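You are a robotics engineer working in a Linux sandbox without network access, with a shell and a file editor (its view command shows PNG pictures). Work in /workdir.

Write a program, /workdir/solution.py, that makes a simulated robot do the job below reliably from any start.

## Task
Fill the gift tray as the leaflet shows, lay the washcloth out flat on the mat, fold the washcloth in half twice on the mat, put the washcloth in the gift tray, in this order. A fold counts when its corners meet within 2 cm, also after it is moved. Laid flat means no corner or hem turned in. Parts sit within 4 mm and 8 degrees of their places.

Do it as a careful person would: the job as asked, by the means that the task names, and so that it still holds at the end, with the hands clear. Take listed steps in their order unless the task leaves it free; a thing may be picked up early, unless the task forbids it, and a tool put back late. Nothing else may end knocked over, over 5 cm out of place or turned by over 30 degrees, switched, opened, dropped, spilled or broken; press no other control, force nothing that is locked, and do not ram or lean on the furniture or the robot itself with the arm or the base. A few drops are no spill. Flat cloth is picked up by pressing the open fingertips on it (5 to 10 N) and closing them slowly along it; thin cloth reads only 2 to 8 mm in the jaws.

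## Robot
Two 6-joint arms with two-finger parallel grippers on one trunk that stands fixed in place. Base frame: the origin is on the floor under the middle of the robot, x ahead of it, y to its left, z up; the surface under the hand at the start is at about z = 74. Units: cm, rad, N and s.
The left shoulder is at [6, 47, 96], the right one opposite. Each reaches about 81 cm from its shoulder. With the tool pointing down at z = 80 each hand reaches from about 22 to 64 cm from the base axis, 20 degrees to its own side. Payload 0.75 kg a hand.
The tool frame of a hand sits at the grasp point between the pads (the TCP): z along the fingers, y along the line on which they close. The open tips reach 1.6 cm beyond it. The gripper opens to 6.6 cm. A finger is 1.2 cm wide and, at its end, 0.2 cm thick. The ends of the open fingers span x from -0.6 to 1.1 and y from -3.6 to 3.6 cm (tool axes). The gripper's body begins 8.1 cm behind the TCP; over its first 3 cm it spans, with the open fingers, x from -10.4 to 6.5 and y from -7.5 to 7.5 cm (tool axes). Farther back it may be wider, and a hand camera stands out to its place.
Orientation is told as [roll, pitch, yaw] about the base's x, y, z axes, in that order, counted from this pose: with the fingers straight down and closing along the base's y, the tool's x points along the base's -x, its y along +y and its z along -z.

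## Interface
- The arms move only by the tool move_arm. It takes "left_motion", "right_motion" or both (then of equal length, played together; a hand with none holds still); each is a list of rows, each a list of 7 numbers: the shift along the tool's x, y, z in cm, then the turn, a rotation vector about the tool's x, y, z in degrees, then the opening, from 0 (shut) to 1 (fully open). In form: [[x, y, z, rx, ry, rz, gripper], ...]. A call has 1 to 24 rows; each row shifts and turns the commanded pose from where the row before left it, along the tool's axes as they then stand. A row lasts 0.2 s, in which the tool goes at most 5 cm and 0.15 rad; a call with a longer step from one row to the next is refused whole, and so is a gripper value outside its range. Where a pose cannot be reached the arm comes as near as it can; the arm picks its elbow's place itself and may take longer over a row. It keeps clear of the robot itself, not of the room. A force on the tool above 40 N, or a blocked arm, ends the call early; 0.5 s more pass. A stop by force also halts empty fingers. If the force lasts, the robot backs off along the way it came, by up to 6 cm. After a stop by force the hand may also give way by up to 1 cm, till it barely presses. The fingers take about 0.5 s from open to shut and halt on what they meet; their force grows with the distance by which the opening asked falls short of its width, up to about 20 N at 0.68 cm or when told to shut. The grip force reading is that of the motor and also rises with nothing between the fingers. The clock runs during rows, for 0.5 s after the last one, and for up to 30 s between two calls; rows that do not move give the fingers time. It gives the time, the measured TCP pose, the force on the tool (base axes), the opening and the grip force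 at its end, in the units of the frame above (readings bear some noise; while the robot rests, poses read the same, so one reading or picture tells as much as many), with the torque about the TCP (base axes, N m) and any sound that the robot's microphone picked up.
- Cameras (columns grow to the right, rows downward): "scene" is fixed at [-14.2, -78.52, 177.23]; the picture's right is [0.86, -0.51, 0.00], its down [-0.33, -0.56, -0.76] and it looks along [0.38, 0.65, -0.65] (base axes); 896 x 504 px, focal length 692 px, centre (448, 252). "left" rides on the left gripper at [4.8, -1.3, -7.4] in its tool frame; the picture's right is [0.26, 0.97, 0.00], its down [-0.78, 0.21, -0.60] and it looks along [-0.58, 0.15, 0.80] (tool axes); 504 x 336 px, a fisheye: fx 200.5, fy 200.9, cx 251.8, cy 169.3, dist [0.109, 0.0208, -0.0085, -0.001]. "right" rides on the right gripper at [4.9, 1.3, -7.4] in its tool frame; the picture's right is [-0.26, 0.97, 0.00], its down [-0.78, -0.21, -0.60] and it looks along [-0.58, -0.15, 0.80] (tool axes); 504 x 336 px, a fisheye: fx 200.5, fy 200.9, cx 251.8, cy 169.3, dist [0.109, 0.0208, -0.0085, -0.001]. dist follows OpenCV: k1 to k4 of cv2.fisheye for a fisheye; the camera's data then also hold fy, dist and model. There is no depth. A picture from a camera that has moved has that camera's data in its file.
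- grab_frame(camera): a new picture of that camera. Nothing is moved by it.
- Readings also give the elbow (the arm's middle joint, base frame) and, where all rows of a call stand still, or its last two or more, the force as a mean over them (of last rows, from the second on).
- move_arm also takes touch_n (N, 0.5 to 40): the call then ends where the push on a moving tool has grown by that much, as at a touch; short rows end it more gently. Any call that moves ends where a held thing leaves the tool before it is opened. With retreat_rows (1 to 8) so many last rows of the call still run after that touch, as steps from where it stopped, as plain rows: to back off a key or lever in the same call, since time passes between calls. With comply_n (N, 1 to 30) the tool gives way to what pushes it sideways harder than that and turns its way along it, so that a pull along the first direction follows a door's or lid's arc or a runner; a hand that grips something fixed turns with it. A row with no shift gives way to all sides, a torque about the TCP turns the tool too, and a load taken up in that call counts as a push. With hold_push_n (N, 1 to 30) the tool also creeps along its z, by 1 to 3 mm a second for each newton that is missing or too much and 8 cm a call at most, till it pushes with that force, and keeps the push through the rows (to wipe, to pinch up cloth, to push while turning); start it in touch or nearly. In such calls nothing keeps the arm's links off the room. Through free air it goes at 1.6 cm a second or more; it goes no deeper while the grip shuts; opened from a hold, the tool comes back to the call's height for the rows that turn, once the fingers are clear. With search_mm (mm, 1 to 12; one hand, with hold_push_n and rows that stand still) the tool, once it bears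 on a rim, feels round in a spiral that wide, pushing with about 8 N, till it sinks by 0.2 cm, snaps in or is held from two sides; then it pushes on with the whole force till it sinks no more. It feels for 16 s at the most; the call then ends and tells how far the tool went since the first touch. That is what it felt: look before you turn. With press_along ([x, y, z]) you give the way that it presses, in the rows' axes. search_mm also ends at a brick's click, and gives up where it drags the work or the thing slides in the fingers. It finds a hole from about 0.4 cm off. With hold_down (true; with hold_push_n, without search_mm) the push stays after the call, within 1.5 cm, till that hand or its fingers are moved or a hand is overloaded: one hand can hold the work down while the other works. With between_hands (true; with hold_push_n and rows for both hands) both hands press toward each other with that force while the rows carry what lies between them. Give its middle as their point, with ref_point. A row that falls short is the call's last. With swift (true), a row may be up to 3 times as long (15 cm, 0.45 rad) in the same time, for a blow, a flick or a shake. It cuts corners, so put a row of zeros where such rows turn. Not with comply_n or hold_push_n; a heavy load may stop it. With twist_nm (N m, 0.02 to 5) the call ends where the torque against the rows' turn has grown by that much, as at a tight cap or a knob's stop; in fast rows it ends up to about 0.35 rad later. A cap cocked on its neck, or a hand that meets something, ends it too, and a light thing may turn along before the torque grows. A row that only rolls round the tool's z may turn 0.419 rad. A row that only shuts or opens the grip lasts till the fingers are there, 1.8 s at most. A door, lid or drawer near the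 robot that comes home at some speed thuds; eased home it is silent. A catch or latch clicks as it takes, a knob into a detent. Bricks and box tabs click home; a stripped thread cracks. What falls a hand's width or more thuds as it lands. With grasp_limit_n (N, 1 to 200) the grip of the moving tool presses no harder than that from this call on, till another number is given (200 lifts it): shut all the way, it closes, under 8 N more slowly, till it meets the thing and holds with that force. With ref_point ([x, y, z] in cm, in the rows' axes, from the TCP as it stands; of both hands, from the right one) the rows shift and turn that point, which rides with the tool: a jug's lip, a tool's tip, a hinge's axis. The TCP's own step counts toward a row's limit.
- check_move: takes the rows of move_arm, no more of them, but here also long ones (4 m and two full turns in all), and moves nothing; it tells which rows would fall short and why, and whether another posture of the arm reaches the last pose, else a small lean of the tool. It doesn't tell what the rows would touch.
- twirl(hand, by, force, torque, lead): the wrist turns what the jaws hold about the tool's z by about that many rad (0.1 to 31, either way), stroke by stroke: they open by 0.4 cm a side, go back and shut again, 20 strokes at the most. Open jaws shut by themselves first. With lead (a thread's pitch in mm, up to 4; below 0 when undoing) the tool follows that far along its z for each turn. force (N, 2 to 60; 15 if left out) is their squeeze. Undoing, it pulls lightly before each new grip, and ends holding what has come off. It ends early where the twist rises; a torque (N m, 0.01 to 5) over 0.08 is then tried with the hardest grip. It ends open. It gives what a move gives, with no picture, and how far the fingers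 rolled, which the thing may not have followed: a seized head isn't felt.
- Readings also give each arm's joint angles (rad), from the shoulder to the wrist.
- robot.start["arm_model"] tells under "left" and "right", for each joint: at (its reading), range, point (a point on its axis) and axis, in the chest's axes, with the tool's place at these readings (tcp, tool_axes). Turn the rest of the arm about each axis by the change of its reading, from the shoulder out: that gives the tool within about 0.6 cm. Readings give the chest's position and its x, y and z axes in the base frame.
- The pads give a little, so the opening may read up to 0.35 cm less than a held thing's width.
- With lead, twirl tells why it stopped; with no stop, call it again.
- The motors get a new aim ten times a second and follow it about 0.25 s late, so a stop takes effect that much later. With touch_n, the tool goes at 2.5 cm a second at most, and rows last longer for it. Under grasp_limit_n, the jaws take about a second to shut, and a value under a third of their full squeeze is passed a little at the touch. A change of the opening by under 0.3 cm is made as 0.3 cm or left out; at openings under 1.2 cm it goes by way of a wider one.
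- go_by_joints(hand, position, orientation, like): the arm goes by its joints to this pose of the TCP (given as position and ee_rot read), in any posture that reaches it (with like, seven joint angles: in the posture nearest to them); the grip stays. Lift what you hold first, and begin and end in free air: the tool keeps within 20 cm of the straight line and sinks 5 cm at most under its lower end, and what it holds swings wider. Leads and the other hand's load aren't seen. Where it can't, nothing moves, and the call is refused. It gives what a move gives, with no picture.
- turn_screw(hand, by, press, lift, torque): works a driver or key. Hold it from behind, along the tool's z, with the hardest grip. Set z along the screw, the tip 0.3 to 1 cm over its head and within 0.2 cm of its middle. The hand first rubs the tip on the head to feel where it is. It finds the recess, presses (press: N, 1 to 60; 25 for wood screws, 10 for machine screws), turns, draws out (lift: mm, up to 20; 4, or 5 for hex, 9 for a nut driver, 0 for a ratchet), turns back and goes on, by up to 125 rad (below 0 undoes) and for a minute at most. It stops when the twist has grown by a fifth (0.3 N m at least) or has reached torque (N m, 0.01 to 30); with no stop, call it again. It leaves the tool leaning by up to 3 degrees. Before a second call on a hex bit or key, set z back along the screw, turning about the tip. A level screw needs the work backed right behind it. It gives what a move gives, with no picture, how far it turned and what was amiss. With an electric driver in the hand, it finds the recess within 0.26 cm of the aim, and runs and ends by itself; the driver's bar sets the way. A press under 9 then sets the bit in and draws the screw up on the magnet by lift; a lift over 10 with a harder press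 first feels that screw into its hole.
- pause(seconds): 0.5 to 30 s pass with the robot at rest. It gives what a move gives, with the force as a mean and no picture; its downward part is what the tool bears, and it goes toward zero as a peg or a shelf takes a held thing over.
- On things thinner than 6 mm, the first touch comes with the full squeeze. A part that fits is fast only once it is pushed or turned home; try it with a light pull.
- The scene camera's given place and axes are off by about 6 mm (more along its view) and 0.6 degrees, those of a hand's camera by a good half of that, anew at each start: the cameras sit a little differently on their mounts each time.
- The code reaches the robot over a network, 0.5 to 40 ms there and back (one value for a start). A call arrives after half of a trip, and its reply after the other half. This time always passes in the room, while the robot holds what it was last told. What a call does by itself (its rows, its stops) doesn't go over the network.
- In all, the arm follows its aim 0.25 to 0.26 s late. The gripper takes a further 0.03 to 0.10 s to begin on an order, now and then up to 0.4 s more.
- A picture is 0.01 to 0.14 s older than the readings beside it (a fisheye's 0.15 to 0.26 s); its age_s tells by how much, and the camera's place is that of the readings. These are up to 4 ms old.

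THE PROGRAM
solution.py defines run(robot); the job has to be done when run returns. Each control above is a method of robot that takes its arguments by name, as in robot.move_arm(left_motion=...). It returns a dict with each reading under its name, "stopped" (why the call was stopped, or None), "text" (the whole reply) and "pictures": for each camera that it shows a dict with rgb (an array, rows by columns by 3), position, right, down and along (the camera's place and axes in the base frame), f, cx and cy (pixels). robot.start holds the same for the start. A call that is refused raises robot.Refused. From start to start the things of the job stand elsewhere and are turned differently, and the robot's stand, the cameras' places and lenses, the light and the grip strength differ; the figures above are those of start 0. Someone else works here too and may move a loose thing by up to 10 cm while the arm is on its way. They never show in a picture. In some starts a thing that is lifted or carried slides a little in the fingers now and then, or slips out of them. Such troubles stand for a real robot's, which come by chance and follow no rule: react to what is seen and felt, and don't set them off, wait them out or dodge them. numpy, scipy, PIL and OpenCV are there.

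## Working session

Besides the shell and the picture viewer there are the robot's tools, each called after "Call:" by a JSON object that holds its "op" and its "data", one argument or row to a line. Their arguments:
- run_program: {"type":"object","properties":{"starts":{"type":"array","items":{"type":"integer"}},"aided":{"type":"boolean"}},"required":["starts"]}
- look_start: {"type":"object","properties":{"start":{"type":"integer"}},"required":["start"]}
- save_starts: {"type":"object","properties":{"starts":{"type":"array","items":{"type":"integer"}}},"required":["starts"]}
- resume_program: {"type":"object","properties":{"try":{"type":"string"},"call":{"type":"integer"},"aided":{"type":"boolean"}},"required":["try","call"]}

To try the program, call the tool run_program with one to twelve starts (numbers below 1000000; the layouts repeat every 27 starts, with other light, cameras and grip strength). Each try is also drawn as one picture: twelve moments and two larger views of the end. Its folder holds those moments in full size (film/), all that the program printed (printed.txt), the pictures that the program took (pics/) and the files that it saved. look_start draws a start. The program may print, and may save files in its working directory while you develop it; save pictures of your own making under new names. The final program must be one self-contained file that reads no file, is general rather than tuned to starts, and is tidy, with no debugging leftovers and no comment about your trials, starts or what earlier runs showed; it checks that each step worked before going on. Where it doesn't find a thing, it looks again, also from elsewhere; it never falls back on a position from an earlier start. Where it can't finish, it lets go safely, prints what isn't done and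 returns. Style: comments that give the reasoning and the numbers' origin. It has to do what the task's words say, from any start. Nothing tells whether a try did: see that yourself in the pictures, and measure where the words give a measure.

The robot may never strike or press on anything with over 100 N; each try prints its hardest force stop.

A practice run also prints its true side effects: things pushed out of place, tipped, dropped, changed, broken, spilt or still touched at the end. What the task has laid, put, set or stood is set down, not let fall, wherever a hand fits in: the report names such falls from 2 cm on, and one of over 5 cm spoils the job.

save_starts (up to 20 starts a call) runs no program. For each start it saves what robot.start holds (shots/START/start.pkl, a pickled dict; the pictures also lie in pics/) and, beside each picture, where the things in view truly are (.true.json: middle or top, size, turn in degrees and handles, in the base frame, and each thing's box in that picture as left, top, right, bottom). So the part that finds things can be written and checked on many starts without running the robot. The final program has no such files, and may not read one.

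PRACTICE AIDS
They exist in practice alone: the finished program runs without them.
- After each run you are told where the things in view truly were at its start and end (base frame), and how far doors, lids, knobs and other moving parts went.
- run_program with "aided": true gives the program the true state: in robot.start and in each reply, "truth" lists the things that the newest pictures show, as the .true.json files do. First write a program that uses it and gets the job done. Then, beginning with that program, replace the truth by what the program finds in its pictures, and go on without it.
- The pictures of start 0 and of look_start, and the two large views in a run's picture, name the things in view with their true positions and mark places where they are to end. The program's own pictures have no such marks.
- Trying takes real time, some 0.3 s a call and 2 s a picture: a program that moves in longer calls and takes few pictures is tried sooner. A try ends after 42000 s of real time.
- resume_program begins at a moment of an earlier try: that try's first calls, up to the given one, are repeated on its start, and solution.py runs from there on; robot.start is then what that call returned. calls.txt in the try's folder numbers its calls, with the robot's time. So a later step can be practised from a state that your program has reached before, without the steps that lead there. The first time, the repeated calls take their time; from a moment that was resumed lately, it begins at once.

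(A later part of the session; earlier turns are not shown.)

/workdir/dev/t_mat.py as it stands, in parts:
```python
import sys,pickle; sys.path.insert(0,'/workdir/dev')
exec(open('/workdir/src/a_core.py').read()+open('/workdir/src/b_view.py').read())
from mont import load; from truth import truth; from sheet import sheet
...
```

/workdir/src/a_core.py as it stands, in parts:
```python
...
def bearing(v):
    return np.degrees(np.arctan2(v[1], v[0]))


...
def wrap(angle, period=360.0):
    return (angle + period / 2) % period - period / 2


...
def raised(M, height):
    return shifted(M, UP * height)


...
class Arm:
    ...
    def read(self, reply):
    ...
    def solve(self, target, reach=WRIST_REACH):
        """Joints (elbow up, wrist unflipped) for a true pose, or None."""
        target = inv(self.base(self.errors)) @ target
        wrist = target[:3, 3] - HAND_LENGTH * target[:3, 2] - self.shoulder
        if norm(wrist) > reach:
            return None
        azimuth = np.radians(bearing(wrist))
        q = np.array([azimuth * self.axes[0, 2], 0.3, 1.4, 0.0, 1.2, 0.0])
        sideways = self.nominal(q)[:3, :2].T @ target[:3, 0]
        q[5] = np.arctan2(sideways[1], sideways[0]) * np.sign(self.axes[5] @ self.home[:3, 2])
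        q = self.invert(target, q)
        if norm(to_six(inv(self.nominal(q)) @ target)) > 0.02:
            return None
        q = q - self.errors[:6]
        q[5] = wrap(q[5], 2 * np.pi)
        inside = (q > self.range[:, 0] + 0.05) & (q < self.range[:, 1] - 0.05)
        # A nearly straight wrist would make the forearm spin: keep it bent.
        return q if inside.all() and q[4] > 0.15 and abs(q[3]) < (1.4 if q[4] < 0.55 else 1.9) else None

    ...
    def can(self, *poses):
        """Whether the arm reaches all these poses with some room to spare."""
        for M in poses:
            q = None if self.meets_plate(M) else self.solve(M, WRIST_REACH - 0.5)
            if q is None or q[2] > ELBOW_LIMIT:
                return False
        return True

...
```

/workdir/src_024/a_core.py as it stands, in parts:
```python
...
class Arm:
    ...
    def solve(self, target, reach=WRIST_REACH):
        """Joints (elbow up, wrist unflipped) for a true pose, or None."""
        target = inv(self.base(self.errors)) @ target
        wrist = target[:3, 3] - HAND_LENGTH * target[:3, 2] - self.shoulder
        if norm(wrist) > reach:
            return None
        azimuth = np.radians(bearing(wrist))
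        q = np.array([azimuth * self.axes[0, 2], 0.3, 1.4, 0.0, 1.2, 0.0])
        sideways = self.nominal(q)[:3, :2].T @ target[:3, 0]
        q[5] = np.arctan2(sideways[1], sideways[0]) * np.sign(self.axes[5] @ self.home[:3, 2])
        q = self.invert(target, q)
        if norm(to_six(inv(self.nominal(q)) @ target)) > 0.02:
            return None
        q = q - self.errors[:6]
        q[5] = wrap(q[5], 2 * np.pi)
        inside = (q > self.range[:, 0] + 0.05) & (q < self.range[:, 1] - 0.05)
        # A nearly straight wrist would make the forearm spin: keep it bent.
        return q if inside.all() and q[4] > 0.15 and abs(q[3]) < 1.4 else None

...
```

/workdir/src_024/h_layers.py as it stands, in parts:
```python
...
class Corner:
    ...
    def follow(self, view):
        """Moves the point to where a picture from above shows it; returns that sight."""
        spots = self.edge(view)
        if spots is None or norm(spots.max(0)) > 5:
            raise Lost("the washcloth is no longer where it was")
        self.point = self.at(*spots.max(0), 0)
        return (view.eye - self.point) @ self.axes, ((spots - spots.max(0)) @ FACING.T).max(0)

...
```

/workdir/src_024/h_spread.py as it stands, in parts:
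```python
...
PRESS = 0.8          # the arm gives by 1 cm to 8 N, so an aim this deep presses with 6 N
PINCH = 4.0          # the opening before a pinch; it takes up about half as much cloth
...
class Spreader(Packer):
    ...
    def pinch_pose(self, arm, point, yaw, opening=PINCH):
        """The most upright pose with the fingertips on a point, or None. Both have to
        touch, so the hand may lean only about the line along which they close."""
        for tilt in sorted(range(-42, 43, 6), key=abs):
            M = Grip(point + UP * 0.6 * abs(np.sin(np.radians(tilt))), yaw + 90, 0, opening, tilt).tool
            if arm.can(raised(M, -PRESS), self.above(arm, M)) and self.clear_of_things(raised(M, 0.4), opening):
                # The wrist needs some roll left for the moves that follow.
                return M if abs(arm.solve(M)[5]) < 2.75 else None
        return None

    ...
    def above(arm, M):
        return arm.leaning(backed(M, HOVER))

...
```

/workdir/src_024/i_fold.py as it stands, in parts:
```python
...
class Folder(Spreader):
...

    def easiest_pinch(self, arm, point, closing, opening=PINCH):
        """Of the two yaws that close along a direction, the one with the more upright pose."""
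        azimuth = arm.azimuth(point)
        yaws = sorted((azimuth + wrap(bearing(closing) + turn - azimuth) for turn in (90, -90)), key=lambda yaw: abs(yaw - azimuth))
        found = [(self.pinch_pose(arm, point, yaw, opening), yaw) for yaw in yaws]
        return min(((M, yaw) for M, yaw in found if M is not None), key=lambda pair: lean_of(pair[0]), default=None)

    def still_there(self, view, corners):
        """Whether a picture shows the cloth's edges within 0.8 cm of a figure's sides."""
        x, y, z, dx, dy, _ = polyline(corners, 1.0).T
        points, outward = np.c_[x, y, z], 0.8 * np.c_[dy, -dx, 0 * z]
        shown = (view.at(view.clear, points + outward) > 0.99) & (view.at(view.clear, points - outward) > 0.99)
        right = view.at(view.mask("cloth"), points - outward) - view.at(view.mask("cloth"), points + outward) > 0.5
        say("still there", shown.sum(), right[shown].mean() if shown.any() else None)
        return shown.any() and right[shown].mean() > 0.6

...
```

```bash
cd /workdir; cat src/h_layers.py src/g_outline.py dev/e14.py
```

```text
# ---------------------------------------------------------------------------
# How the corners of the folded cloth lie on one another
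# ---------------------------------------------------------------------------

NEAR_END, FAR_END, ON_MAT, IN_TRAY = range(4)   # both ends of the strip, then the packet in two places
# The layers of a fold lie 0.6 cm apart, so the second fold leaves the inner one pi * 0.6 =
# 1.9 cm too long. A slant of the first fold moves half of that to the strip's other end.
# For that the upper layer stands out by this much at the near end, and short at the far one.
SKEW = np.array([1.1, -1.0])
FACING = np.array([heading(angle)[:2] for angle in (12, 34, 56, 78)])


class Corner:
    """An open corner of the folded cloth: the point of the floor where its outermost
    edges cross, and the two directions that they face."""

    def __init__(self, stage, point, first, second):
        self.stage, self.point, self.first, self.second = stage, point, first, second
        self.axes = np.c_[first, second, UP]

    def at(self, *offset):
        return self.point + self.axes @ offset

    def edge(self, view):
        """The points of a picture's outline round the corner, in its axes; None if they are hidden."""
        outline = Outline([view], (self.point[:2] - 11, self.point[:2] + 11), self.point[2], 0.08)
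        spots = ((outline.points - self.point) @ self.axes)[:, :2]
        own = norm(spots - spots[spots.sum(1).argmax()]) < 3
        return spots[own] if outline.area > 20 and outline.real[own].all() else None

    def follow(self, view):
        """Moves the point to where a picture from above shows it; returns that sight."""
        spots = self.edge(view)
        if spots is None or norm(spots.max(0)) > 5:
            raise Lost("the washcloth is no longer where it was")
        self.point = self.at(*spots.max(0), 0)
        return (view.eye - self.point) @ self.axes, ((spots - spots.max(0)) @ FACING.T).max(0)

    def sight(self, view):
        """The camera's place, and how far out it sees the cloth reach in some directions."""
        spots = self.edge(view)
        return None if spots is None else ((view.eye - self.point) @ self.axes, (spots @ FACING.T).max(0))


class Layers:
    """The layers of plain cloth cannot be told apart in a picture, but its outline is seen to
    1 mm, and a slanted view shifts high corners against low ones. So many guesses are drawn from
    the way that folds scatter, and each wanders till it fits the outlines that have been seen."""

    def __init__(self, chance):
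        self.chance, self.sights = chance, {}
        self.luck = chance.normal(size=(200, 31))

    @staticmethod
    def corners(luck):
        """For each stage the corners of all guesses, from the lowest layer up, in a Corner's axes."""
        wild = np.sinh(0.5 * luck) / 0.5   # big slips are less rare than a bell curve has them
        skew = SKEW + 0.7 * wild[:, :2]
        slide = (skew[:, :1] - skew[:, 1:]) / 3 + 0.35 * wild[:, 2:3] + 0.2 * wild[:, 3:5]
        near, far = np.c_[-slide[:, 0], skew[:, 0]], np.c_[slide[:, 1], skew[:, 1]]
        upper, lower = near + (1.75, -0.5) + 0.3 * wild[:, 5:7], far + 0.12 * wild[:, 7:9]
        packet = np.stack([-lower, lower, upper, -upper], 1) / 2
        packet[:, 2:] += 0.5 * wild[:, None, 9:11]
        carried = packet + 0.28 * wild[:, 11:19].reshape(-1, 4, 2)
        places = np.hstack([np.stack([0 * near, near, 0 * far, far], 1), packet, carried])
        # Corners that do not lie on the floor float: by so much, give or take so much.
        usual, spread = np.array([(0.1, 0.4), (1.0, 0.7)] * 2 + [(0.1, 0.4), (0.7, 0.3), (1.1, 0.75), (2.3, 0.6)] * 2).T
        stages = np.split(np.dstack([places, np.maximum(0.3, usual + spread * luck[:, 19:])]), (2, 4, 8), axis=1)
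        return [stage - stage.max(1, keepdims=True) * (1, 1, 0) for stage in stages]

    @staticmethod
    def misses(corners, sight):
        """How much farther than the guesses a picture shows the cloth to reach."""
        eye, reach = sight
        shadows = eye[:2] + (corners - eye)[..., :2] * eye[2] / (eye[2] - corners[..., 2:])
        return reach - (shadows @ FACING.T).max(1)

    def misfit(self, luck):
        """Minus the log of each guess's likelihood. A shift of all corners together is free."""
        total, stages = 0.0, self.corners(luck)
        for stage, sights in self.sights.items():
            misses = np.stack([self.misses(stages[stage], sight) for sight in sights], 1)
            misses -= misses.mean(1, keepdims=True) @ FACING @ np.linalg.pinv(FACING)
            total = total + 4 * np.log1p((misses ** 2).mean(2) / 0.16 ** 2).sum(1)
        return total

    def sift(self):
        """Metropolis steps that keep the bell curve of the luck, at first with a lenient misfit."""
        misfit, shape = self.misfit(self.luck), self.luck.shape
        for leniency in np.maximum(np.geomspace(8, 0.125, 900), 1):
            share = self.chance.uniform(size=shape) ** 2 * (self.chance.uniform(size=shape) < 0.12)
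            luck = np.sqrt(1 - share ** 2) * self.luck + share * self.chance.normal(size=shape)
            new = self.misfit(luck)
            better = new - misfit < leniency * self.chance.exponential(size=len(luck))
            self.luck[better], misfit[better] = luck[better], new[better]

    def middle(self, corner, view):
        """The point of the floor under the mean of a corner's layers, by a new picture from above."""
        corners = self.corners(self.luck)[corner.stage]
        shift = np.linalg.pinv(FACING) @ self.misses(corners, corner.follow(view)).mean(0)
        return corner.at(*corners.mean((0, 1))[:2] + shift, 0)

    def odds(self):
        """The share of the guesses in which all corners meet within 2 cm, at every stage."""
        places = [corners[..., :2] for corners in self.corners(self.luck)]
        return np.all([norm(stage[:, None] - stage[:, :, None]).max((1, 2)) < 2 for stage in places], axis=0).mean()


# ---------------------------------------------------------------------------
# The cloth as seen from above
# ---------------------------------------------------------------------------

CLOTH_SIDE = 29.7   # measured on the flat cloth
CELL = 0.2          # the size of a pixel on the table, seen from 40 cm


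def cloth_hull(views, area):
    """Points that all pictures show as cloth: the room that it may take."""
    layers = []
    for z in TABLE + np.array([0.5, 2.0, 3.5, 5.0]):
        grid = level_grid(*area, 1.0, z)
        seen, cloth = (sum(view.at(image(view), grid) for view in views) for image in
                       (lambda view: view.clear, lambda view: view.mask("cloth")))
        layers.append(grid[(seen > 1.5) & (cloth > 0.7 * seen)])
    return np.vstack(layers)


class Tip:
    """A convex corner of the outline: its number on the outline, its place, the
    direction in which it points and its angles (degrees) at 2.5 and 6 cm from it."""

    def __init__(self, index, point, outward, angles):
        self.index, self.point, self.outward, self.angles = index, point, outward, angles
        # A true corner of the cloth is square at both distances.
        self.squareness = np.exp(-np.sum(((np.array(angles) - 90) / (28, 35)) ** 2))


class Outline:
    """The largest patch of a level plane that no picture shows as anything but cloth.
    A part that stands up hides ground from one side only, so two sides give its footprint."""

    def __init__(self, views, area, z=MAT_TOP + 0.25, cell=CELL):
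        grid = level_grid(*area, cell, z)
        shown = np.array([view.at(view.clear, grid) > 0.99 for view in views])
        cloth = np.where(shown, [view.at(view.mask("cloth"), grid) for view in views], 1.0).min(0)
        seen = shown.any(0)
        patch = cv2.morphologyEx(np.uint8((cloth > 0.5) & seen), cv2.MORPH_CLOSE, disc(2))
        patch = cv2.morphologyEx(patch, cv2.MORPH_OPEN, disc(1))
        contours = cv2.findContours(patch, cv2.RETR_EXTERNAL, cv2.CHAIN_APPROX_NONE)[0]
        contour = max(contours, key=cv2.contourArea, default=np.zeros((1, 1, 2), np.int32))
        self.area = cv2.contourArea(contour) * cell ** 2
        columns, rows = contour[:, 0].T
        # Evenly spaced points, anticlockwise, and whether the pictures show what lies beyond each.
        points = gaussian_filter1d(grid[rows, columns], 1.2, axis=0, mode="wrap")
        lengths = np.cumsum(norm(points - np.roll(points, 1, axis=0)))
        marks = np.arange(0, lengths[-1] + 1e-9, CELL)
        self.points = np.array([np.interp(marks, lengths, axis) for axis in points.T]).T
        open_view = cv2.erode(np.uint8(seen), disc(2), borderValue=0)
        self.real = np.interp(marks, lengths, open_view[rows, columns]) > 0.99
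        self.middle = self.points.mean(0)

    def angles(self, distance):
        """The inner angle at each point, between the points so far before and after it."""
        before, after = (np.roll(self.points, int(way * distance / CELL), axis=0) - self.points for way in (1, -1))
        return np.degrees(np.arctan2(np.cross(after, before)[:, 2], (before * after).sum(1))) % 360, unit(unit(before) + unit(after))

    def tips(self):
        (near, inward), (far, _) = self.angles(2.5), self.angles(6.0)
        span = int(2.5 / CELL)
        sharpest = minimum_filter1d(near, 2 * span + 1, mode="wrap")
        whole = minimum_filter1d(self.real, 2 * span + 1, mode="wrap")
        return [Tip(k, self.points[k], -inward[k], (near[k], far[k]))
                for k in np.flatnonzero((near == sharpest) & (near < 140) & whole)]

    def hems(self, step):
        """Points at even steps along the outline, as tips that are not square at all."""
        along = unit(np.roll(self.points, -8, axis=0) - np.roll(self.points, 8, axis=0))
        return [Tip(k, self.points[k], np.cross(along[k], UP), (180, 180))
                for k in range(0, len(self.points), int(step / CELL)) if self.real[k]]

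    def bulge(self, first, second):
        """How far the outline stands out, and in, from the straight line between two of
        its points, going anticlockwise from the first."""
        part = np.roll(self.points, -first, axis=0)[:(second - first) % len(self.points) + 1]
        beside = np.cross(part - part[0], unit(part[-1] - part[0]))[:, 2]
        return beside.max(), -beside.min()

    def chord(self, outward, length):
        """The middle of the foremost line across a corner that is so long, and how far
        behind the corner's tip it lies: half its length, if the corner is square and single."""
        aside = np.cross(UP, outward)
        points = self.points[np.argsort(-self.points @ outward)]
        low, high = np.minimum.accumulate(points @ aside), np.maximum.accumulate(points @ aside)
        k = np.argmax(high - low >= length)
        return points[k] + ((low[k] + high[k]) / 2 - points[k] @ aside) * aside, (points[0] - points[k]) @ outward

    def box(self):
        """The corners of the four-sided figure whose sides fit the outline, anticlockwise,
        and the farthest that the outline strays from it."""
        corners = cv2.boxPoints(cv2.minAreaRect(np.float32(self.points[:, :2]))).astype(float)
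        corners = corners[np.argsort([bearing(corner - corners.mean(0)) for corner in corners])]
        points = self.points[:, :2]
        for _ in range(3):
            along = unit(np.roll(corners, -1, axis=0) - corners)
            normals = np.c_[along[:, 1], -along[:, 0]]
            beside = points @ normals.T - (corners * normals).sum(1)
            lines = []
            for side in range(4):
                own = points[(beside.argmax(1) == side) & self.real]
                own = own if len(own) > 5 else corners[[side, (side + 1) % 4]]
                dx, dy, x, y = cv2.fitLine(np.float32(own), cv2.DIST_HUBER, 0.3, 0.01, 0.01).ravel()
                lines.append(np.cross([x, y, 1.0], [x + dx, y + dy, 1.0]))
            crossings = np.cross(np.roll(lines, 1, axis=0), lines)
            corners = crossings[:, :2] / np.where(np.abs(crossings[:, 2:]) < 1e-6, 1e-6, crossings[:, 2:])
        stray = max(np.abs(beside.max(1)).max(), cdist(corners, points).min(1).max() - 0.4)
        return np.c_[corners, np.full(4, self.points[0, 2])], stray
# ---- lay experiments (tilted hand) and fake slips ----
LIMIT = {False: 640, True: 1150}
FULL = []; ORDER = [1, 13, 19, 11, 17, 10]; RIGID = [4, 7, 2]
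class TimeUp(Exception): pass
def cloth_truth():
    w = LOG.truth['washcloth']; return apply(G, w['own_corners']), w['lies_open']
def report(tag, **k):
    C, o = cloth_truth(); LOG.note('state', name=tag, C=C, open=o, B=apply(G, LOG.truth['washcloth']['corners']), centre=apply(G, LOG.truth['washcloth']['centre']), **k); return C
def gaps(C): return np.sort(cdist(C[:, :2], C[:, :2])[np.triu_indices(4, 1)]).round(2)
_see = Spreader.see_cloth
def see_cloth(self):
    if LOG.time > self.limit and not self.late: raise TimeUp()
    n = LOG.n; o = _see(self); LOG.note('outline', first=n, points=o.points, real=o.real, truth=cloth_truth()); report('seen'); return o
Spreader.see_cloth = see_cloth
Folder.late = False
def stage(self, tag, arm=None, **k):
    arm = arm or self.folding_arm(); report(tag, tip=tips_of(arm.tool), w=arm.width, F=arm.force, lean=round(lean_of(arm.tool)), **k)
Folder.stage = stage
_inspect = Folder.inspect
def inspect(self, corner, offsets):
    n = LOG.n; _inspect(self, corner, offsets); report('inspect', first=n, stage=corner.stage, point=corner.point, axes=corner.axes, sights=self.layers.sights[corner.stage], order=self.order)
Folder.inspect = inspect
_judge = Folder.judge
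def judge(self, least):
    _judge(self, least); report('judged', odds=self.layers.odds(), guess=[c.mean(0) for c in Layers.corners(self.layers.luck)], stages=list(self.layers.sights))
Folder.judge = judge
def carry_on_mat(p):
    (corner,) = p.open_corners; arm = p.right; out = corner.second
    p.tray_lays = lambda corner, yaw: [(0, None, None, None)]
    try: yaw = p.take_packet(corner)
    finally: del p.tray_lays
    p.go({arm: p.packet_path(corner.at(*PACKET_GRIP, 0), out, yaw, PACKET_LAY)}, 10); p.stage('claid', arm)
    p.release([arm], 1.5 * out, 4.5); p.stage('cdone', arm); inside = p.in_tray; p.in_tray = lambda points: np.ndim(points) > 1 or inside(points)
    try: p.check_packet(IN_TRAY, corner.first, out, 0)
    finally: del p.in_tray

FOLD_SHIFT, FOLD_SKEW = -0.65, 0.7
Z = (0, 0, 0, 0)
# name: A tilts, B tilts, drag
VAR = {'base': (Z, Z, 7), 'b30': (Z, (30, 30, 30, 30), 7), 'b45': (Z, (45, 45, 45, 45), 7), 'b45-0': (Z, (45, 45, 20, 0), 7),
       'b45-30': (Z, (45, 45, 35, 30), 7), 'b65-30': (Z, (65, 65, 40, 30), 7), 'b60': (Z, (60, 60, 60, 55), 7),
       'b45d4': (Z, (45, 45, 45, 45), 4), 'b65-30d4': (Z, (65, 65, 40, 30), 4), 'b65-0d4': (Z, (65, 65, 25, 0), 4),
       'a-25b45': ((-25, -25, -25, -20), (45, 45, 45, 45), 7), 'both45': ((45, 45, 45, 45), (45, 45, 45, 45), 7),
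       'b0-45': (Z, (0, 0, 30, 45), 7), 'based3': (Z, Z, 3)}
def tilted(arm, point, yaw, tilt):
    M = arm.leaning(arm.hand(point, yaw, tilt, 0, TIPS), TIPS)
    while arm.meets_plate(shifted(M, -0.5 * AHEAD)): M = shifted(M, 0.5 * AHEAD)
    return M
def tilt_paths(p, holds, end, length, name):
    A, B, drag = VAR[name]; paths = {}
    steps = ((-length - drag, length + 2.5), (2.5 - length - drag / 3, length - 2.5), (-3, 3.2), (0, 1.0))
    for arm, (offset, yaw) in holds.items():
        paths[arm] = []
        for (along, height), tilt, more in zip(steps, A if arm is p.folding_arm() else B, (0, 0, 0.6, 1)):
            extra = more * np.interp(abs(tilt), (0, 20, 30, 45, 55, 65), (0, 0.3, 0.8, 2.0, 3.2, 4.0))
            paths[arm].append(tilted(arm, end + offset + (along - 1.5 * np.sin(np.radians(tilt)) - 0.6 * extra) * AHEAD + (height + extra) * UP, yaw, tilt))
    return paths
def offsets(p):
    C = cloth_truth()[0][p.order]; way = -p.folding_arm().side * heading(90); a, b = C[3] - C[0], C[2] - C[1]
    return np.array([a @ way, -a[0], b @ way, -b[0]])
def metric(o): return max(norm(np.array([1.75 - o[0], o[1] - 0.5])) + 0.2, norm(o[2:]))
def lay_sample(p, name, phase):
    o = offsets(p); report('lay', var=name, phase=phase, o=o, order=p.order, tools={a.name: a.tool for a in p.arms}, near=p.folding_arm().name, w=[a.width for a in p.arms]); return metric(o)
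def fold_once(p, corners, turn):
    middle, span, swing, yaws = p.take_sides(corners)
    length = CLOTH_SIDE / 2 - PINCH / 2
    lifts = [p.abreast(middle + height * UP, span, swing, yaws) for height in (3, length + 3)]
    p.go({arm: lifts[0][arm] + lifts[1][arm] for arm in p.arms}, 12, free=False)
    x, y = p.mat[:2, 3]
    end = np.array([max(44, x - 2.5), np.clip(6.5 * p.folding_arm().side, y - 3.2, y + 3.2), MAT_TOP])
    holds = {arm: (arm.side * span / 2 * heading(90), yaws[arm] - swing) for arm in p.arms}
    p.cloth_at = end - 6 * AHEAD; base = tilt_paths(p, holds, end, length, 'base')
    up = {arm: tilted(arm, end + offset - 5 * AHEAD + (length + 4) * UP, yaw, 0) for arm, (offset, yaw) in holds.items()}
    def lay(name, first, untilt):
        paths = tilt_paths(p, holds, end, length, name)
        if not all(arm.can(*path) for arm, path in paths.items()): say('cannot', name); return None
        if not p.move_both({arm: ([] if first else [up[arm]]) + path[:1] for arm, path in paths.items()}, 16, free=False): say('short', name); return None
        lay_sample(p, name, 'hang')
        if not p.move_both({arm: path[1:] for arm, path in paths.items()}, 12, free=False): say('short', name); return None
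        got = {(name, False): lay_sample(p, name, 'end')}
        if untilt and (VAR[name][1][3] or VAR[name][0][3]):
            p.move_both({arm: path[-1:] for arm, path in base.items()}, 8, free=False); got[name, True] = lay_sample(p, name, 'untilted')
        return got
    if not p.scores: names = list(VAR); names = names[p.count % 3 * 4:] + names[:p.count % 3 * 4]
    else: names = list(dict.fromkeys(k[0] for k in sorted(p.scores, key=lambda k: np.mean(p.scores[k]))))[:3]
    for k, name in enumerate(names):
        for key, m in (lay(name, k == 0, True) or {}).items(): p.scores.setdefault(key, []).append(m)
        if min(arm.width for arm in p.arms) < CLOTH_LAYER: raise Lost('dropped')
    def rank(key): return np.mean(p.scores[key]) + 0.3 * (key in p.released) + (0 if key[1] else VAR[key[0]][1][3] / 300)
    key = min(p.scores, key=rank); p.released.append(key); say('CHOSEN', key, p.scores[key]); lay(key[0], False, key[1])
    p.release(p.arms, AHEAD); lay_sample(p, key[0], 'released')
def cloth_main(p, lay):
    p.count = ORDER.index(lay) if lay in ORDER else lay; p.limit = LIMIT[False]; p.scores = {}; p.released = []
    for turn in itertools.count():
        try:
            p.late = False
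            if p.open_corners: say('UNFOLD'); p.unfold()
            corners = p.spread(); C = report('FLAT'); p.late = True
            side = p.folding_arm().side; p.order = [int(np.argmax(C[:, :2] @ v)) for v in ((1, side), (1, -side), (-1, -side), (-1, side))]
            fold_once(p, corners, turn); report('fold1'); p.check_strip(0)
            way, out = p.fold_again(); p.check_packet(ON_MAT, way, out, 0); LOG.grab_frame(camera='scene')
            if LOG.time < 760: carry_on_mat(p)
        except Lost as e:
            say('LOST', e); p.put_down()
# ---- fake slips
DROPS = {4: {INSERT: [(0, -3.5, 8.7, 0), (2, 9, 5.0, 12)]}, 7: {INSERT: [(1, 13.0, 5.5, 0)], SOAP: [1], BALM: [1]}, 2: {INSERT: [(0, 2, 8.7, 20)], CANDLE: [1], BOTTLE: [1]}}
_fit_in = Bench.fit_in
def fit_in(self, arm, thing, *a):
    todo = self.drops.get(thing.shape)
    if todo:
        d = todo.pop(0); tray = self.things[TRAY].pose
        if thing.shape is INSERT: goals = [arm.leaning(tray @ upright(*d) @ inv(thing.offset))]
        else: goals = [raised(arm.tool, h) @ pose(R=rot([0, np.radians(t), 0])) for h in (0.5, 2, 4) for t in (55, -55, 45, -45)]
        goals = [M for M in goals if arm.can(M, raised(M, 5)) and (thing.shape is INSERT or not self.clashes(M, hand_solids(6.6, 0.5), self.obstacles(thing)))]
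        if goals:
            (self.travel if thing.shape is INSERT else self.move)(arm, goals[0], speed=15); M = thing.pose; thing.settle(M, None)
            self.grip(arm, 6.6); self.move(arm, raised(goals[0], 5)); self.grip(arm, 0); LOG.grab_frame(camera='scene'); raise Lost('FAKE slip of the ' + thing.name)
        say('no fake drop')
    return _fit_in(self, arm, thing, *a)
Bench.fit_in = fit_in; Bench.drops = {}
_travel = Bench.travel
def travel(self, *a, **k):
    if LOG.time > LIMIT[True]: raise TimeUp()
    return _travel(self, *a, **k)
Bench.travel = travel
def main(robot):
    global G
    p = Worker(robot); p.mat, views = calibrate(p); lay = layout()
    LOG.note('cal', mat=p.mat, errors={a.name: a.errors for a in p.arms}, mounts={a.name: a.mounts for a in p.arms})
    G = p.mat @ inv(upright(*LOG.truth['mat']['top'], 0))
    p.take_stock(views); audit(p, 'stock')
    try:
        if lay in RIGID: p.drops = DROPS[lay]; p.fill_tray(); audit(p, 'filled'); return
        p.persist(p.things[TRAY], p.clear_mat)
        p.cloth_at = p.cloth_points.mean(0); p.cloth_points = np.zeros((0, 3))
        cloth_main(p, lay)
    except TimeUp: pass
run = logged(main)
```

```bash
cd /workdir; python3 - <<'E'
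import re
p='src/a_core.py'; s=open(p).read()
s=s.replace("abs(q[3]) < (1.4 if q[4] < 0.55 else 1.9)","abs(q[3]) < 1.4"); open(p,'w').write(s)
p='src/h_spread.py'; s=open(p).read()
s=s.replace("if arm.can(raised(M, -PRESS), self.above(arm, M)) and","if arm.can(M, raised(M, -PRESS), self.above(arm, M)) and"); open(p,'w').write(s)
p='src/i_fold.py'; s=open(p).read()
old=s[s.index("    def easiest_pinch"):s.index("    def still_there")]
new='''    def easiest_pinch(self, arm, point, closing, opening=PINCH):
        """Of the two yaws that close along a direction, the one that rolls the wrist less,
        if it can; the other leaves little roll for the moves that follow."""
        azimuth = arm.azimuth(point)
        yaws = sorted((azimuth + wrap(bearing(closing) + turn - azimuth) for turn in (90, -90)), key=lambda yaw: abs(yaw - azimuth))
        found = ((self.pinch_pose(arm, point, yaw, opening), yaw) for yaw in yaws)
        return next(((M, yaw) for M, yaw in found if M is not None), None)

'''
s=s.replace(old,new); open(p,'w').write(s)
E
cat src/e_bench.py
```

```text
# ---------------------------------------------------------------------------
# Looking for things, moving among them, taking them and setting them down
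# ---------------------------------------------------------------------------

def hand_solids(width, margin):
    """Fingers and body of a hand; the camera stands out at the body's front."""
    return finger_solids(width, margin) + [
        box_solid((-10.4 - margin, -7.5 - margin, -25), (6.5 + margin, 7.5 + margin, -8.1 + margin)),
        box_solid((2, -3.5, -12), (7.0 + margin, 3.5, -6.5 + margin))]


def inside(points, solids):
    return np.any([(points @ solid[:, :3].T <= solid[:, 3]).all(-1) for solid in solids], axis=0)


def backed(M, distance):
    return M @ pose((0, 0, -distance))


class Grip:
    """A way to hold a thing: a point between the fingertips in its frame, the
    direction (yaw) in which the jaws close, what they then read and how far they open
    before, a tilt about the line of closing, and how far the tips reach past the point."""

    def __init__(self, point, closing, width, opening, tilt=0.0, bite=0.0):
        R = rot(np.radians(tilt) * heading(closing)) @ spin(closing - 90) @ DOWN_AXES
        self.tool = pose(point - R @ (TIPS - UP * bite), R)
        self.width, self.opening, self.cost = width, opening, 0.0


# For each shape, best first: the height of the fingertips above its foot, the
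# direction of closing, its width there and the opening. In its place the insert
# stands 1.1 cm above the rim, and the gifts have neighbours along x, but for the
# soap, which has the card along y. The tips end 1.3 cm or more above the insert.
GRIPS = {INSERT: [(2.1, 90, 5.8, 6.6)], REST: [(0.9, 90, 3.2, 5.0)],
         CARD: [(3.4, 90, 0.25, 3.0), (4.6, 0, 6.0, 6.6)], SOAP: [(2.9, 0, 6.0, 6.6), (2.9, 90, 2.2, 4.2)],
         CANDLE: [(2.9, 90, 4.2, 6.2)], BOTTLE: [(3.3, 90, 3.2, 5.2)], BALM: [(3.6, 90, 1.7, 3.8)]}


def grips(shape, places):
    """The grips with level jaws and fingers from above at all of a thing's places,
    the most upright first. Past 50 degrees the hand's body would touch the table."""
    found = []
    # An insert that has fallen among the gifts may have to be taken off its middle.
    offsets = (0, 4, -4) if shape is INSERT and places[0][2, 3] > MAT_TOP + 0.25 else (0,)
    for rank, (x, (height, closing, width, opening)) in enumerate(itertools.product(offsets, GRIPS[shape])):
        point = np.array([x, 0, height])
        # On a thing that lies, the tips reach past its middle as far as the table allows.
        room = apply(places[0], point)[2] - apply(places[0], shape.points)[:, 2].min()
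        for flip, tilt in itertools.product((0, 180), range(-90, 91, 5)):
            lean = lean_of(places[0] @ Grip(point, closing + flip, width, opening, tilt).tool)
            bite = min(0.9, room - 0.15 - np.sin(np.radians(lean))) * (lean_of(places[0]) > 45)
            grip = Grip(point, closing + flip, width, opening, tilt, max(0.0, bite))
            tools = [place @ grip.tool for place in places]
            grip.cost = max(map(lean_of, tools)) / 10 + 10 * rank
            if all(M[2, 2] < 0 and lean_of(M) <= 51 and abs(M[2, 1]) < 0.4 for M in tools):
                found.append(grip)
    return sorted(found, key=lambda grip: grip.cost)


# The arm strays by 2 to 3 mm even on a short way, and the seats leave 1.5 to 2 mm
# in all. So a part comes in tilted and short of its seat: its low side dips in,
# meets the far wall and draws the light tray along, till the high side drops in too.
# The slopes along x and y (degrees) are about two thirds of those that would jam.
ENTRY_SLOPES = {INSERT: (3, 4.5), CARD: (6, 12), SOAP: (7, 7), CANDLE: (10, 10), BOTTLE: (13, 13), BALM: (18, 18)}
ENTRY_SHORT, ENTRY_PAST = 0.28, 0.2


class Entry:
    """A sweep of a part over its seat in a level direction, in the axes of the seat's rim."""

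    def __init__(self, shape, way):
        self.way = np.sign(way) if shape.period else unit(way)
        self.slope = np.radians(ENTRY_SLOPES[shape]) * self.way[:2]
        self.start = -ENTRY_SHORT * self.way
        dips = np.abs(self.slope) * shape.size[:2] / 2
        # A block goes across first, so that its long sides guide it while it goes along.
        self.legs = [self.way * (0, 1, 0), self.way * (1, 0, 0)] if shape.period else [self.way]
        # The height of the foot's middle when it lands, and of its high side above that.
        self.landing, self.dip = (dips[0] - dips[1], dips[0]) if shape.period else (0.0, norm(dips))

    def at(self, place, z, shares=(1, 1)):
        return pose(place * (1, 1, 0) + UP * z, rot(np.cross(UP, np.r_[self.slope * shares, 0])))


# The share of a thing's edge points that a true fit has at least, where it is not 0.45.
LEAST_SHARE = {TRAY: 0.3, CARD: 0.3, INSERT: 0.55}


class Bench(Body):
    """The robot with what it knows of its table."""

    def __init__(self, robot):
        super().__init__(robot)
        self.things = {shape: Thing(shape) for shape in (TRAY, INSERT, REST, CARD, SOAP, CANDLE, BOTTLE, BALM)}
        self.mat = None
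        self.cloth_points = np.zeros((0, 3))

    def known(self, *but):
        return [thing for thing in self.things.values() if thing.offset is not None and thing not in but]

    def load(self, arm):
        return [thing for thing in self.known() if thing.rides_on(arm)]

    def busy(self, arm):
        """Whether a hand holds a thing, or up to four layers of cloth."""
        return bool(self.load(arm)) or (arm.opening == 0 and 0.12 < arm.width < 1.5)

    def floor(self, point):
        on_mat = np.abs(apply(inv(self.mat), point)[:2]).max() < MAT_HALF
        return MAT_TOP if on_mat else TABLE

    def other(self, arm):
        return self.right if arm is self.left else self.left

    def nearest(self, point):
        return self.left if point[1] > 0 else self.right

    # ---- moving

    def obstacles(self, *but):
        return np.vstack([np.zeros((0, 3))] + [thing.points for thing in self.known(*but)])

    @staticmethod
    def clashes(M, solids, points):
        """Whether solids in the tool frame would hold any of the points at the pose M."""
        return inside(apply(inv(M), points[norm(points - M[:3, 3]) < 22]), solids).any()

    def solids(self, arm, width, margin):
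        """The hand and a box round each thing that it carries, in the tool frame."""
        solids = hand_solids(width, margin)
        for thing in self.load(arm):
            to_thing = inv(thing.pose) @ arm.tool
            box = box_solid(thing.shape.low - margin, thing.shape.high + margin)
            solids.append(np.c_[box[:, :3] @ to_thing[:3, :3], box[:, 3] - box[:, :3] @ to_thing[:3, 3]])
        return solids

    def move(self, arm, *path, **options):
        arrived = super().move(arm, *path, **options)
        self.check_hold(arm)
        return arrived

    def travel(self, arm, goal, opening=None, speed=25.0):
        """Goes up, across and down to a pose. A load goes no higher than it takes to
        clear the things on the way: what slips from a low hand does not fall far."""
        self.make_way(self.other(arm), goal)
        load, start = self.load(arm), arm.tool
        solids = self.solids(arm, max(arm.width, opening or 0), 0.8)
        points = np.vstack([self.obstacles(*load), self.cloth_points])
        lowest = min(start[2, 3], goal[2, 3]) if load else TABLE + 12
        for z in lowest + np.arange(0, 24):
            ends = [M if z <= M[2, 3] else arm.leaning(raised(M, z - M[2, 3])) for M in (start, goal)]
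            joints = [arm.solve(M, WRIST_REACH + 0.7) for M in ends]
            if any(q is None for q in joints):
                continue
            way = [pose(ends[0][:3, 3] + share * (ends[1] - ends[0])[:3, 3],
                        arm.true(joints[0] + share * (joints[1] - joints[0]))[:3, :3])
                   for share in np.linspace(0, 1, 24)[1:-1]]
            # Under way the arm sags by up to 1.5 cm more than where it comes to rest.
            sags = [min(1.5, *(norm((M - end)[:2, 3]) / 3 for end in ends)) for M in way]
            if not any(self.clashes(raised(M, -sag), solids, points) or arm.meets_plate(M) for M, sag in zip(way, sags)):
                break
        path = [M for M, plain in zip(ends, (start, goal)) if M is not plain] + [goal]
        if not self.move(arm, *path, speed=speed, opening=opening):
            raise Lost(f"the {arm.name} hand was stopped on its way")

    def parking(self, arm):
        return arm.reaching((30, arm.side * 38, 102), -arm.side * 50, 10)

    def rise(self, arm):
        """Lifts a low hand straight up, clear of all that stands on the table."""
        above = arm.leaning(raised(arm.tool, TABLE + 13 - arm.tool[2, 3]))
        if arm.tool[2, 3] < TABLE + 11.5 and arm.can(above):
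            self.move(arm, above)

    def make_way(self, arm, goal):
        """Parks an empty hand if it is within 32 cm of where the other one is going."""
        near = arm.side * (arm.tool[1, 3] - goal[1, 3]) < 32
        if near and not self.busy(arm) and norm(arm.tool[:3, 3] - self.parking(arm)[:3, 3]) > 3:
            self.rise(arm)
            self.move(arm, self.parking(arm), speed=25)

    # ---- looking

    def area(self):
        """The table within reach; it ends 2.4 cm before the mat, and 70 cm either side of its middle."""
        x, y = self.mat[:2, 3]
        return (x - MAT_HALF - 1.4, max(-72, y - 66)), (68, min(60, y + 66))

    def survey(self, turn=0.0):
        """Pictures of the whole table from three distances a side. A loaded hand stays."""
        arms = [arm for arm in self.arms if not self.busy(arm)]
        views = [self.look(arm) for arm in self.arms if arm not in arms]
        for arm in arms:
            self.rise(arm)
        for x, z, tilt in ((26, 103, 0), (37, 104, 4), (45, 102, 16)):
            paths = {arm: [arm.reaching((x, arm.side * (31 - turn / 3), z), -arm.side * turn, tilt)] for arm in arms}
            self.move_both(paths, 25, {arm: FULL_OPEN for arm in arms})
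            views += [self.look(arm) for arm in arms]
        return views

    def views_of(self, arm, point, distance):
        """Pictures of a place from two sides, for depth."""
        views = []
        for turn, ahead in ((-35, 0), (35, 14)):
            M = arm.viewing(point, distance, arm.azimuth(point) + turn, 0, ahead)
            if M is not None:
                aside = shifted(M, heading(arm.azimuth(point) + 90) * turn * distance / 130)
                self.travel(arm, aside if arm.can(aside) else M, FULL_OPEN)
                views.append(self.look(arm))
        return views

    def spot(self, thing, views, area, fallen=False):
        """Searches pictures for a thing; True if it is there."""
        floors = [TABLE + 0.25]
        insert = self.things[INSERT]
        if thing.shape in POCKETS and insert.carrier is self.things[TRAY]:
            floors += [insert.pose[2, 3] + INSERT_TOP - depth for depth in (0, POCKET_DEPTH)]
        if thing.shape is CARD:
            floors.append(TABLE + 0.9)   # in its rest
        riders = [other for other in self.known() if other.rides_on(thing)]
        last, seat = None if thing.offset is None else thing.pose, None
        host = self.things[TRAY] if thing is insert else insert
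        if thing.shape in SEATS and last is not None and host.rides_on(self.things[TRAY]) | (thing is insert):
            seat = host.pose @ SEATS[thing.shape]
            seat = seat if norm((seat - last)[:2, 3]) < 3 else None
        M = search(thing.shape, views, self.known(thing, *riders), area, floors, last, seat, fallen)
        if M is None:
            return False
        if thing.offset is not None and thing.shape.period < 360 and M[2, 2] > 0.9:
            # Of the turns that look alike, the one nearest to the last known is meant.
            change = yaw_of(thing.pose) - yaw_of(M)
            M = M @ upright(0, 0, 0, change - (wrap(change, 180) if thing.shape.period else 0))
        support = self.support(thing, M)
        if lean_of(M) > 60:   # the pictures tell the height of a lying thing less well than its floor does
            floor = support.pose[2, 3] + TRAY_FLOOR if support else self.floor(M[:3, 3])
            M = raised(M, max(0.0, floor - apply(M, thing.shape.points)[:, 2].min()))
        thing.settle(M, support)
        if thing.shape is TRAY and insert.seated:
            any(self.refit(insert, view) for view in views)
        return True

    def support(self, thing, M):
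        """The thing that another one stands in, if any."""
        for shape in (INSERT, REST, TRAY) if thing.shape in POCKETS else (TRAY,) if thing.shape is INSERT else ():
            host = self.things[shape]
            if host.offset is not None and (np.abs(apply(inv(host.pose), M[:3, 3])[:2]) < shape.size[:2] / 2).all():
                return host
        return None

    def around(self, place):
        low, high = self.area()
        return np.maximum(place[:2] - 16, low), np.minimum(place[:2] + 16, high)

    def find(self, thing, places=(), fallen=False):
        """Looks for a thing round its last place, or closely at other likely places,
        and then over the whole table, twice. Returns the pictures that show it."""
        spots = [] if thing.offset is None else [(thing.middle, 30), (thing.middle, 19)]
        for place, distance in spots + [(place, 19) for place in places]:
            place = np.r_[place[:2], TABLE + 2]
            arm = self.nearest(place)
            if self.busy(arm):   # the other hand looks across, from well away
                arm, distance = self.other(arm), distance + 22
            views = self.views_of(arm, place, distance)
            if views and self.spot(thing, views, self.around(place), fallen):
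                return views
        for turn in (0, 60):
            views = self.survey(turn)
            if self.spot(thing, views, self.area(), fallen):
                return views
        raise Trouble(f"the {thing.name} was not found")

    def refit(self, thing, view, swivels=()):
        """Corrects a thing's pose by a close picture; False if it is not about there.
        A held thing is also tried as if it had swivelled in the jaws by so many degrees."""
        if thing.shape is CARD and isinstance(thing.carrier, Thing):
            thing = thing.carrier   # seen from above, a standing card is a mere line
        held = isinstance(thing.carrier, Arm)
        spread, axes = (HELD, view.tool) if held else (ASKEW if 5 < lean_of(thing.pose) < 85 else RESTING, None)
        reaches = (5.0, 11.0, 25.0)
        if thing.shape is TRAY:
            # From close by its pale, parallel edges are mistaken for one another, and
            # the pictures that found it are better. This one only confirms them.
            spread, reaches = np.array(RESTING) / 25, (3.5,)
        fits = []
        while len(fits) < len(reaches) and not any(fit[1] > 0.75 for fit in fits):
            fits.append(fit_shape(thing.shape, thing.pose, [view], self.known(thing), reaches[len(fits)], spread, axes))
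        M, share, count = max(fits, key=lambda fit: fit[1])
        for swivel in swivels:
            guess = view.tool @ pose(R=rot([0, np.radians(swivel), 0])) @ thing.offset
            fit = fit_shape(thing.shape, guess, [view], self.known(thing), 14.0, spread, axes)
            if fit[1] > share + 0.08:
                M, share, count = fit
        say("refit", thing.name, "held" * held, to_six(inv(thing.pose) @ M) * [1, 1, 1, 57, 57, 57], round(share, 2), count)
        if share < LEAST_SHARE.get(thing.shape, 0.45) or count < 20:
            return False
        if thing.shape is INSERT and thing.seated:
            # The insert is a close fit in the tray and far easier to see, so it places both.
            tray = M @ inv(BAY)
            thing.carrier.settle(upright(*tray[:2, 3], M[2, 3] - TRAY_FLOOR, yaw_of(tray)), None)
        else:
            thing.settle(M, thing.carrier)
        return True

    # ---- taking and setting down

    def riders(self, thing):
        return [other for other in self.known() if other.rides_on(thing)]

    def top(self, thing):
        return max(other.points[:, 2].max() for other in [thing] + self.riders(thing))

    def best_grip(self, arm, thing, *places):
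        """The cheapest grip that suits all the places, or None. Leaning costs, and so
        does a wrist near the end of its roll, which leaves no room to correct."""
        points, best = self.obstacles(thing, *self.riders(thing)), None
        for grip in grips(thing.shape, places):
            tools = [place @ grip.tool for place in places]
            if best and grip.cost >= best.cost:
                break
            if not all(arm.can(M, backed(M, 4)) for M in tools):
                continue
            if any(self.clashes(M, hand_solids(grip.opening if M is tools[0] else grip.width + 0.8, 0.1), points)
                   for M in tools):
                continue
            roll = max(abs(arm.solve(M)[5]) for M in tools)
            grip.cost += roll / 10 + 10 * max(0.0, roll - 2.7)
            if not best or grip.cost < best.cost:
                best = grip
        return best

    def check_hold(self, arm):
        """Raises Lost if the thing in a hand has slipped out: the jaws have closed."""
        for thing in self.load(arm):
            if thing.carrier is arm and arm.width < 0.5 * thing.held_width:
                thing.settle(thing.pose, None)
                raise Lost(f"the {thing.name} slipped out of the {arm.name} hand")

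    def close_on(self, arm, thing, grip, limit=200):
        """Brings the jaws round a thing and shuts them. Returns the tool's target."""
        depth = self.top(thing) - apply(thing.pose @ grip.tool, TIPS)[2]
        self.travel(arm, arm.leaning(backed(thing.pose @ grip.tool, depth + 2.5)), grip.opening)
        # The last look comes as late as it can, for the thing may have been moved.
        if not self.refit(thing, self.look(arm)):
            raise Lost(f"the {thing.name} is no longer where it was")
        target = thing.pose @ grip.tool
        self.move(arm, backed(target, depth + 0.7), speed=10)
        self.creep(arm, backed(target, depth + 0.5), TIPS, 0.15, 2)
        self.move(arm, target, speed=3, free=False, touch_n=20)
        say("take", thing.name, apply(inv(target), apply(arm.tool, TIPS)) - TIPS, arm.force)
        if (inv(target) @ arm.tool)[2, 3] > -0.6:
            self.grip(arm, 0, limit)
            say("width", arm.width, arm.squeeze)
            # The pads give by up to 0.35 cm.
            if max(grip.width - 0.5, grip.width / 3) < arm.width < grip.width + 0.25:
                return target
            self.grip(arm, grip.opening)
        self.move(arm, backed(target, depth + 2.0), speed=10)
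        raise Lost(f"the {arm.name} hand missed the {thing.name}")

    def take(self, arm, thing, goal):
        """Grips a thing so that it can be set down at the goal, and lifts it clear."""
        grip = self.best_grip(arm, thing, thing.pose, goal)
        if grip is None:
            raise Lost(f"the {arm.name} hand has no grip on the {thing.name}")
        target = self.close_on(arm, thing, grip)
        # A thing that stands in a seat must leave it straight up.
        lift = 2.4 if thing.carrier in (self.things[REST], self.things[INSERT]) else 1.5
        # Closing centres the thing between the pads, and squares it to them.
        slide = (inv(arm.tool) @ target)[:3, 3] * (1, 0, 1)
        thing.settle(arm.tool @ pose(slide) @ inv(grip.tool), arm)
        thing.held_width = arm.width
        self.move(arm, raised(target, lift), speed=8)

    def let_go(self, arm, thing, carrier):
        """Opens the jaws by no more than neighbours allow, and backs off."""
        thing.settle(thing.pose, carrier)
        self.grip(arm, min(arm.width + 1.4, FULL_OPEN))
        self.move(arm, arm.leaning(backed(arm.tool, self.top(thing) - apply(arm.tool, TIPS)[2] + 2.5)), speed=12)

    def hover(self, arm, thing, goal):
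        """Carries a thing to a pose and sees how it now sits in the jaws."""
        self.travel(arm, goal @ inv(thing.offset), speed=18)
        view = self.look(arm)
        self.check_hold(arm)
        self.refit(thing, view)
        return view

    def set_down(self, arm, thing, goal):
        self.hover(arm, thing, raised(goal, 1.5))
        self.move(arm, raised(goal, -0.25) @ inv(thing.offset), speed=6, free=False)
        say("set down", thing.name, to_six(inv(goal) @ thing.pose), arm.force)
        self.let_go(arm, thing, None)
        thing.settle(shifted(goal, (thing.pose - goal)[:3, 3] * (1, 1, 0)), None)

    def lookout(self, arm, thing, host, mouth):
        """A place near a seat's mouth from where the held thing leaves edges of the
        host in view, both lengthwise and across. Near and low places are preferred."""
        solids, points = self.solids(arm, arm.width, 0.6), self.obstacles(thing)
        stand_in, choices = Thing(thing.shape), [(0.0, (0, 0, 7))]
        for offset in itertools.product((0, -5, 5), (4, -4, 10), (2.5, 7)):
            stand_in.settle(mouth @ pose(offset), None)
            M = stand_in.pose @ inv(thing.offset)
            if arm.can(M) and not self.clashes(M, solids, points):
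                edges = visible_edges(host.shape, host.pose, arm.view.moved_to(M), self.known(host, thing) + [stand_in])
                shown = min(45, *np.abs(edges[:, 3:5]).sum(0))
                choices.append((shown - norm(offset) / 2 - 2 * offset[2], offset))
        return mouth @ pose(max(choices)[1])

    def entries(self, arm, thing, host, mouth):
        """The sweeps that the arm can make without touching the parts nearby. It
        strays most along its reach, so those that go that way come first."""
        inward = host.pose[:3, :3].T @ heading(arm.azimuth(mouth[:3, 3]) + 180) * (1, 1, 0)
        solids, points, found = hand_solids(arm.width, 0.15), self.obstacles(thing), []
        for turn in (0, 180, 90, 270):
            way = spin(turn) @ inward
            if thing.shape is INSERT:
                way[1] = 1.0   # toward the end wall, not the small stops
            entry = Entry(thing.shape, way)
            tools = [mouth @ M @ inv(thing.offset) for M in (entry.at(entry.start, 1.0), entry.at(0.4 * entry.way, -0.5))]
            if arm.can(*tools) and not any(self.clashes(M, solids, points) for M in tools):
                found.append(entry)
        return found

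    def sweep(self, arm, thing, mouth, entry, depth):
        """Works a held part into its seat; True if it went all the way down."""
        def go(place, z, shares, speed=1.5):
            self.move(arm, mouth @ entry.at(place, z, shares) @ inv(thing.offset), speed=speed, free=False)
            say("sweep", np.r_[place[:2], z], to_six(inv(mouth) @ thing.pose) * [1, 1, 1, 57, 57, 57], arm.force)
            return (inv(mouth) @ thing.pose)[:3, 3]

        above = mouth @ entry.at(entry.start, entry.dip + 0.5) @ inv(thing.offset)
        self.travel(arm, raised(above, 0.7), speed=12)
        self.move(arm, above, speed=4)
        self.creep(arm, above, thing.offset[:3, 3], 0.15, 2)
        say("way", entry.way)
        # The arm gives by 1 cm to 8 N, and a part that hangs by one end swivels in the jaws
        # from 5 N on. So the aim lies only 3 mm below the part, and runs ahead of it
        # till friction is overcome.
        aim, shares = entry.start, (1, 1)
        foot = go(aim, entry.landing - 0.3, shares, 2)
        rim = max(0.0, foot[2] - entry.landing)
        for leg in entry.legs:
            if leg is not entry.legs[0]:
                foot = go(aim + 0.2 * entry.legs[0], rim - entry.landing - 0.25, shares)
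                aim, shares = foot + 0.1 * entry.legs[0], (1, 0)
            for lead in (0.3, 0.7, 1.1):
                aim = aim + leg * (ENTRY_PAST + lead - aim @ leg)
                foot = go(aim, max(foot[2] - 0.25, -0.7), shares)
                if foot @ leg > ENTRY_PAST - 0.05:
                    break
        # It keeps pushing on, tilted, till the high side is well below the rim.
        for z in (0.55, 0.85):
            aim = aim + 0.25 * entry.way
            foot = go(aim, rim - entry.dip - z, shares)
            if foot[2] < rim - entry.dip - 0.25:
                foot = go(foot, min(foot[2] - 0.3, -1.1), (0, 0), 2)
                return go(foot, -depth - 0.4, (0, 0), 3)[2] < rim + 0.45 - depth
        return False

    def tap(self, arm, card, mouth):
        """Pictures do not tell how far the card stands out of the jaws, and it slides under a
        push. So it is touched down on the wood between its slot and the soap's pocket."""
        place = mouth @ pose((0, -0.82, 0))
        self.travel(arm, raised(place, 1.2) @ inv(card.offset), speed=12)
        self.move(arm, raised(place, -0.45) @ inv(card.offset), speed=3, free=False)
        say("tap", to_six(inv(place) @ card.pose) * [1, 1, 1, 57, 57, 57], arm.force)
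        card.settle(raised(card.pose, (mouth - card.pose)[2, 3]), arm)

    def fit_in(self, arm, thing, host, seat, depth, tries):
        """Puts a held thing into its seat (a pose in the host), so deep below a rim.
        False if it would not go in; it is then still held."""
        def mouth():
            return host.pose @ raised(seat, depth)

        for attempt in range(tries):
            view = self.hover(arm, thing, self.lookout(arm, thing, host, mouth()))
            if not self.refit(host, view):
                self.find(self.things[TRAY])
                self.refit(host, self.hover(arm, thing, self.lookout(arm, thing, host, mouth())))
            entries = self.entries(arm, thing, host, mouth())
            if not entries:
                break
            if thing.shape is CARD:
                self.tap(arm, thing, mouth())
            if self.sweep(arm, thing, mouth(), entries[attempt % len(entries)], depth):
                # The tray has come along: the seat is where the part is.
                tray = self.things[TRAY]
                tray.settle(shifted(tray.pose, (thing.pose - host.pose @ seat)[:3, 3] * (1, 1, 0)), None)
                self.let_go(arm, thing, host)
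                thing.settle(host.pose @ seat, host)
                return True
            # It may have swivelled, so it comes out with room to spare and is looked at.
            height = mouth()[2, 3] + 1.0 + thing.shape.size[0] / 10 - thing.pose[2, 3]
            self.move(arm, arm.leaning(raised(arm.tool, height)), speed=6)
            self.refit(thing, self.look(arm), (-10, 10, -20, 20, -30, 30))
        return False

    def persist(self, thing, step, tries=5):
        """Runs a step on a thing; after a failed grasp it finds the thing and starts over."""
        for _ in range(tries):
            try:
                return step()
            except Lost as reason:
                say("LOST", reason)
                # It may have been moved along with what it stands in.
                tray, rest = self.things[TRAY], self.things[REST]
                if thing.rides_on(tray):
                    self.find(tray)
                sought = rest if thing.rides_on(rest) else thing
                if not isinstance(sought.carrier, Arm):
                    views = self.find(sought, fallen=True)
                    # What has fallen may have knocked the gifts over.
                    for gift in self.known(sought, *(self.things[shape] for shape in (TRAY, INSERT, REST, CARD))):
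                        if gift.carrier in (tray, None) and norm(gift.middle - sought.middle) < 18:
                            self.spot(gift, views, self.around(gift.middle), fallen=True)
        raise Trouble(f"the {thing.name} could not be handled")
```

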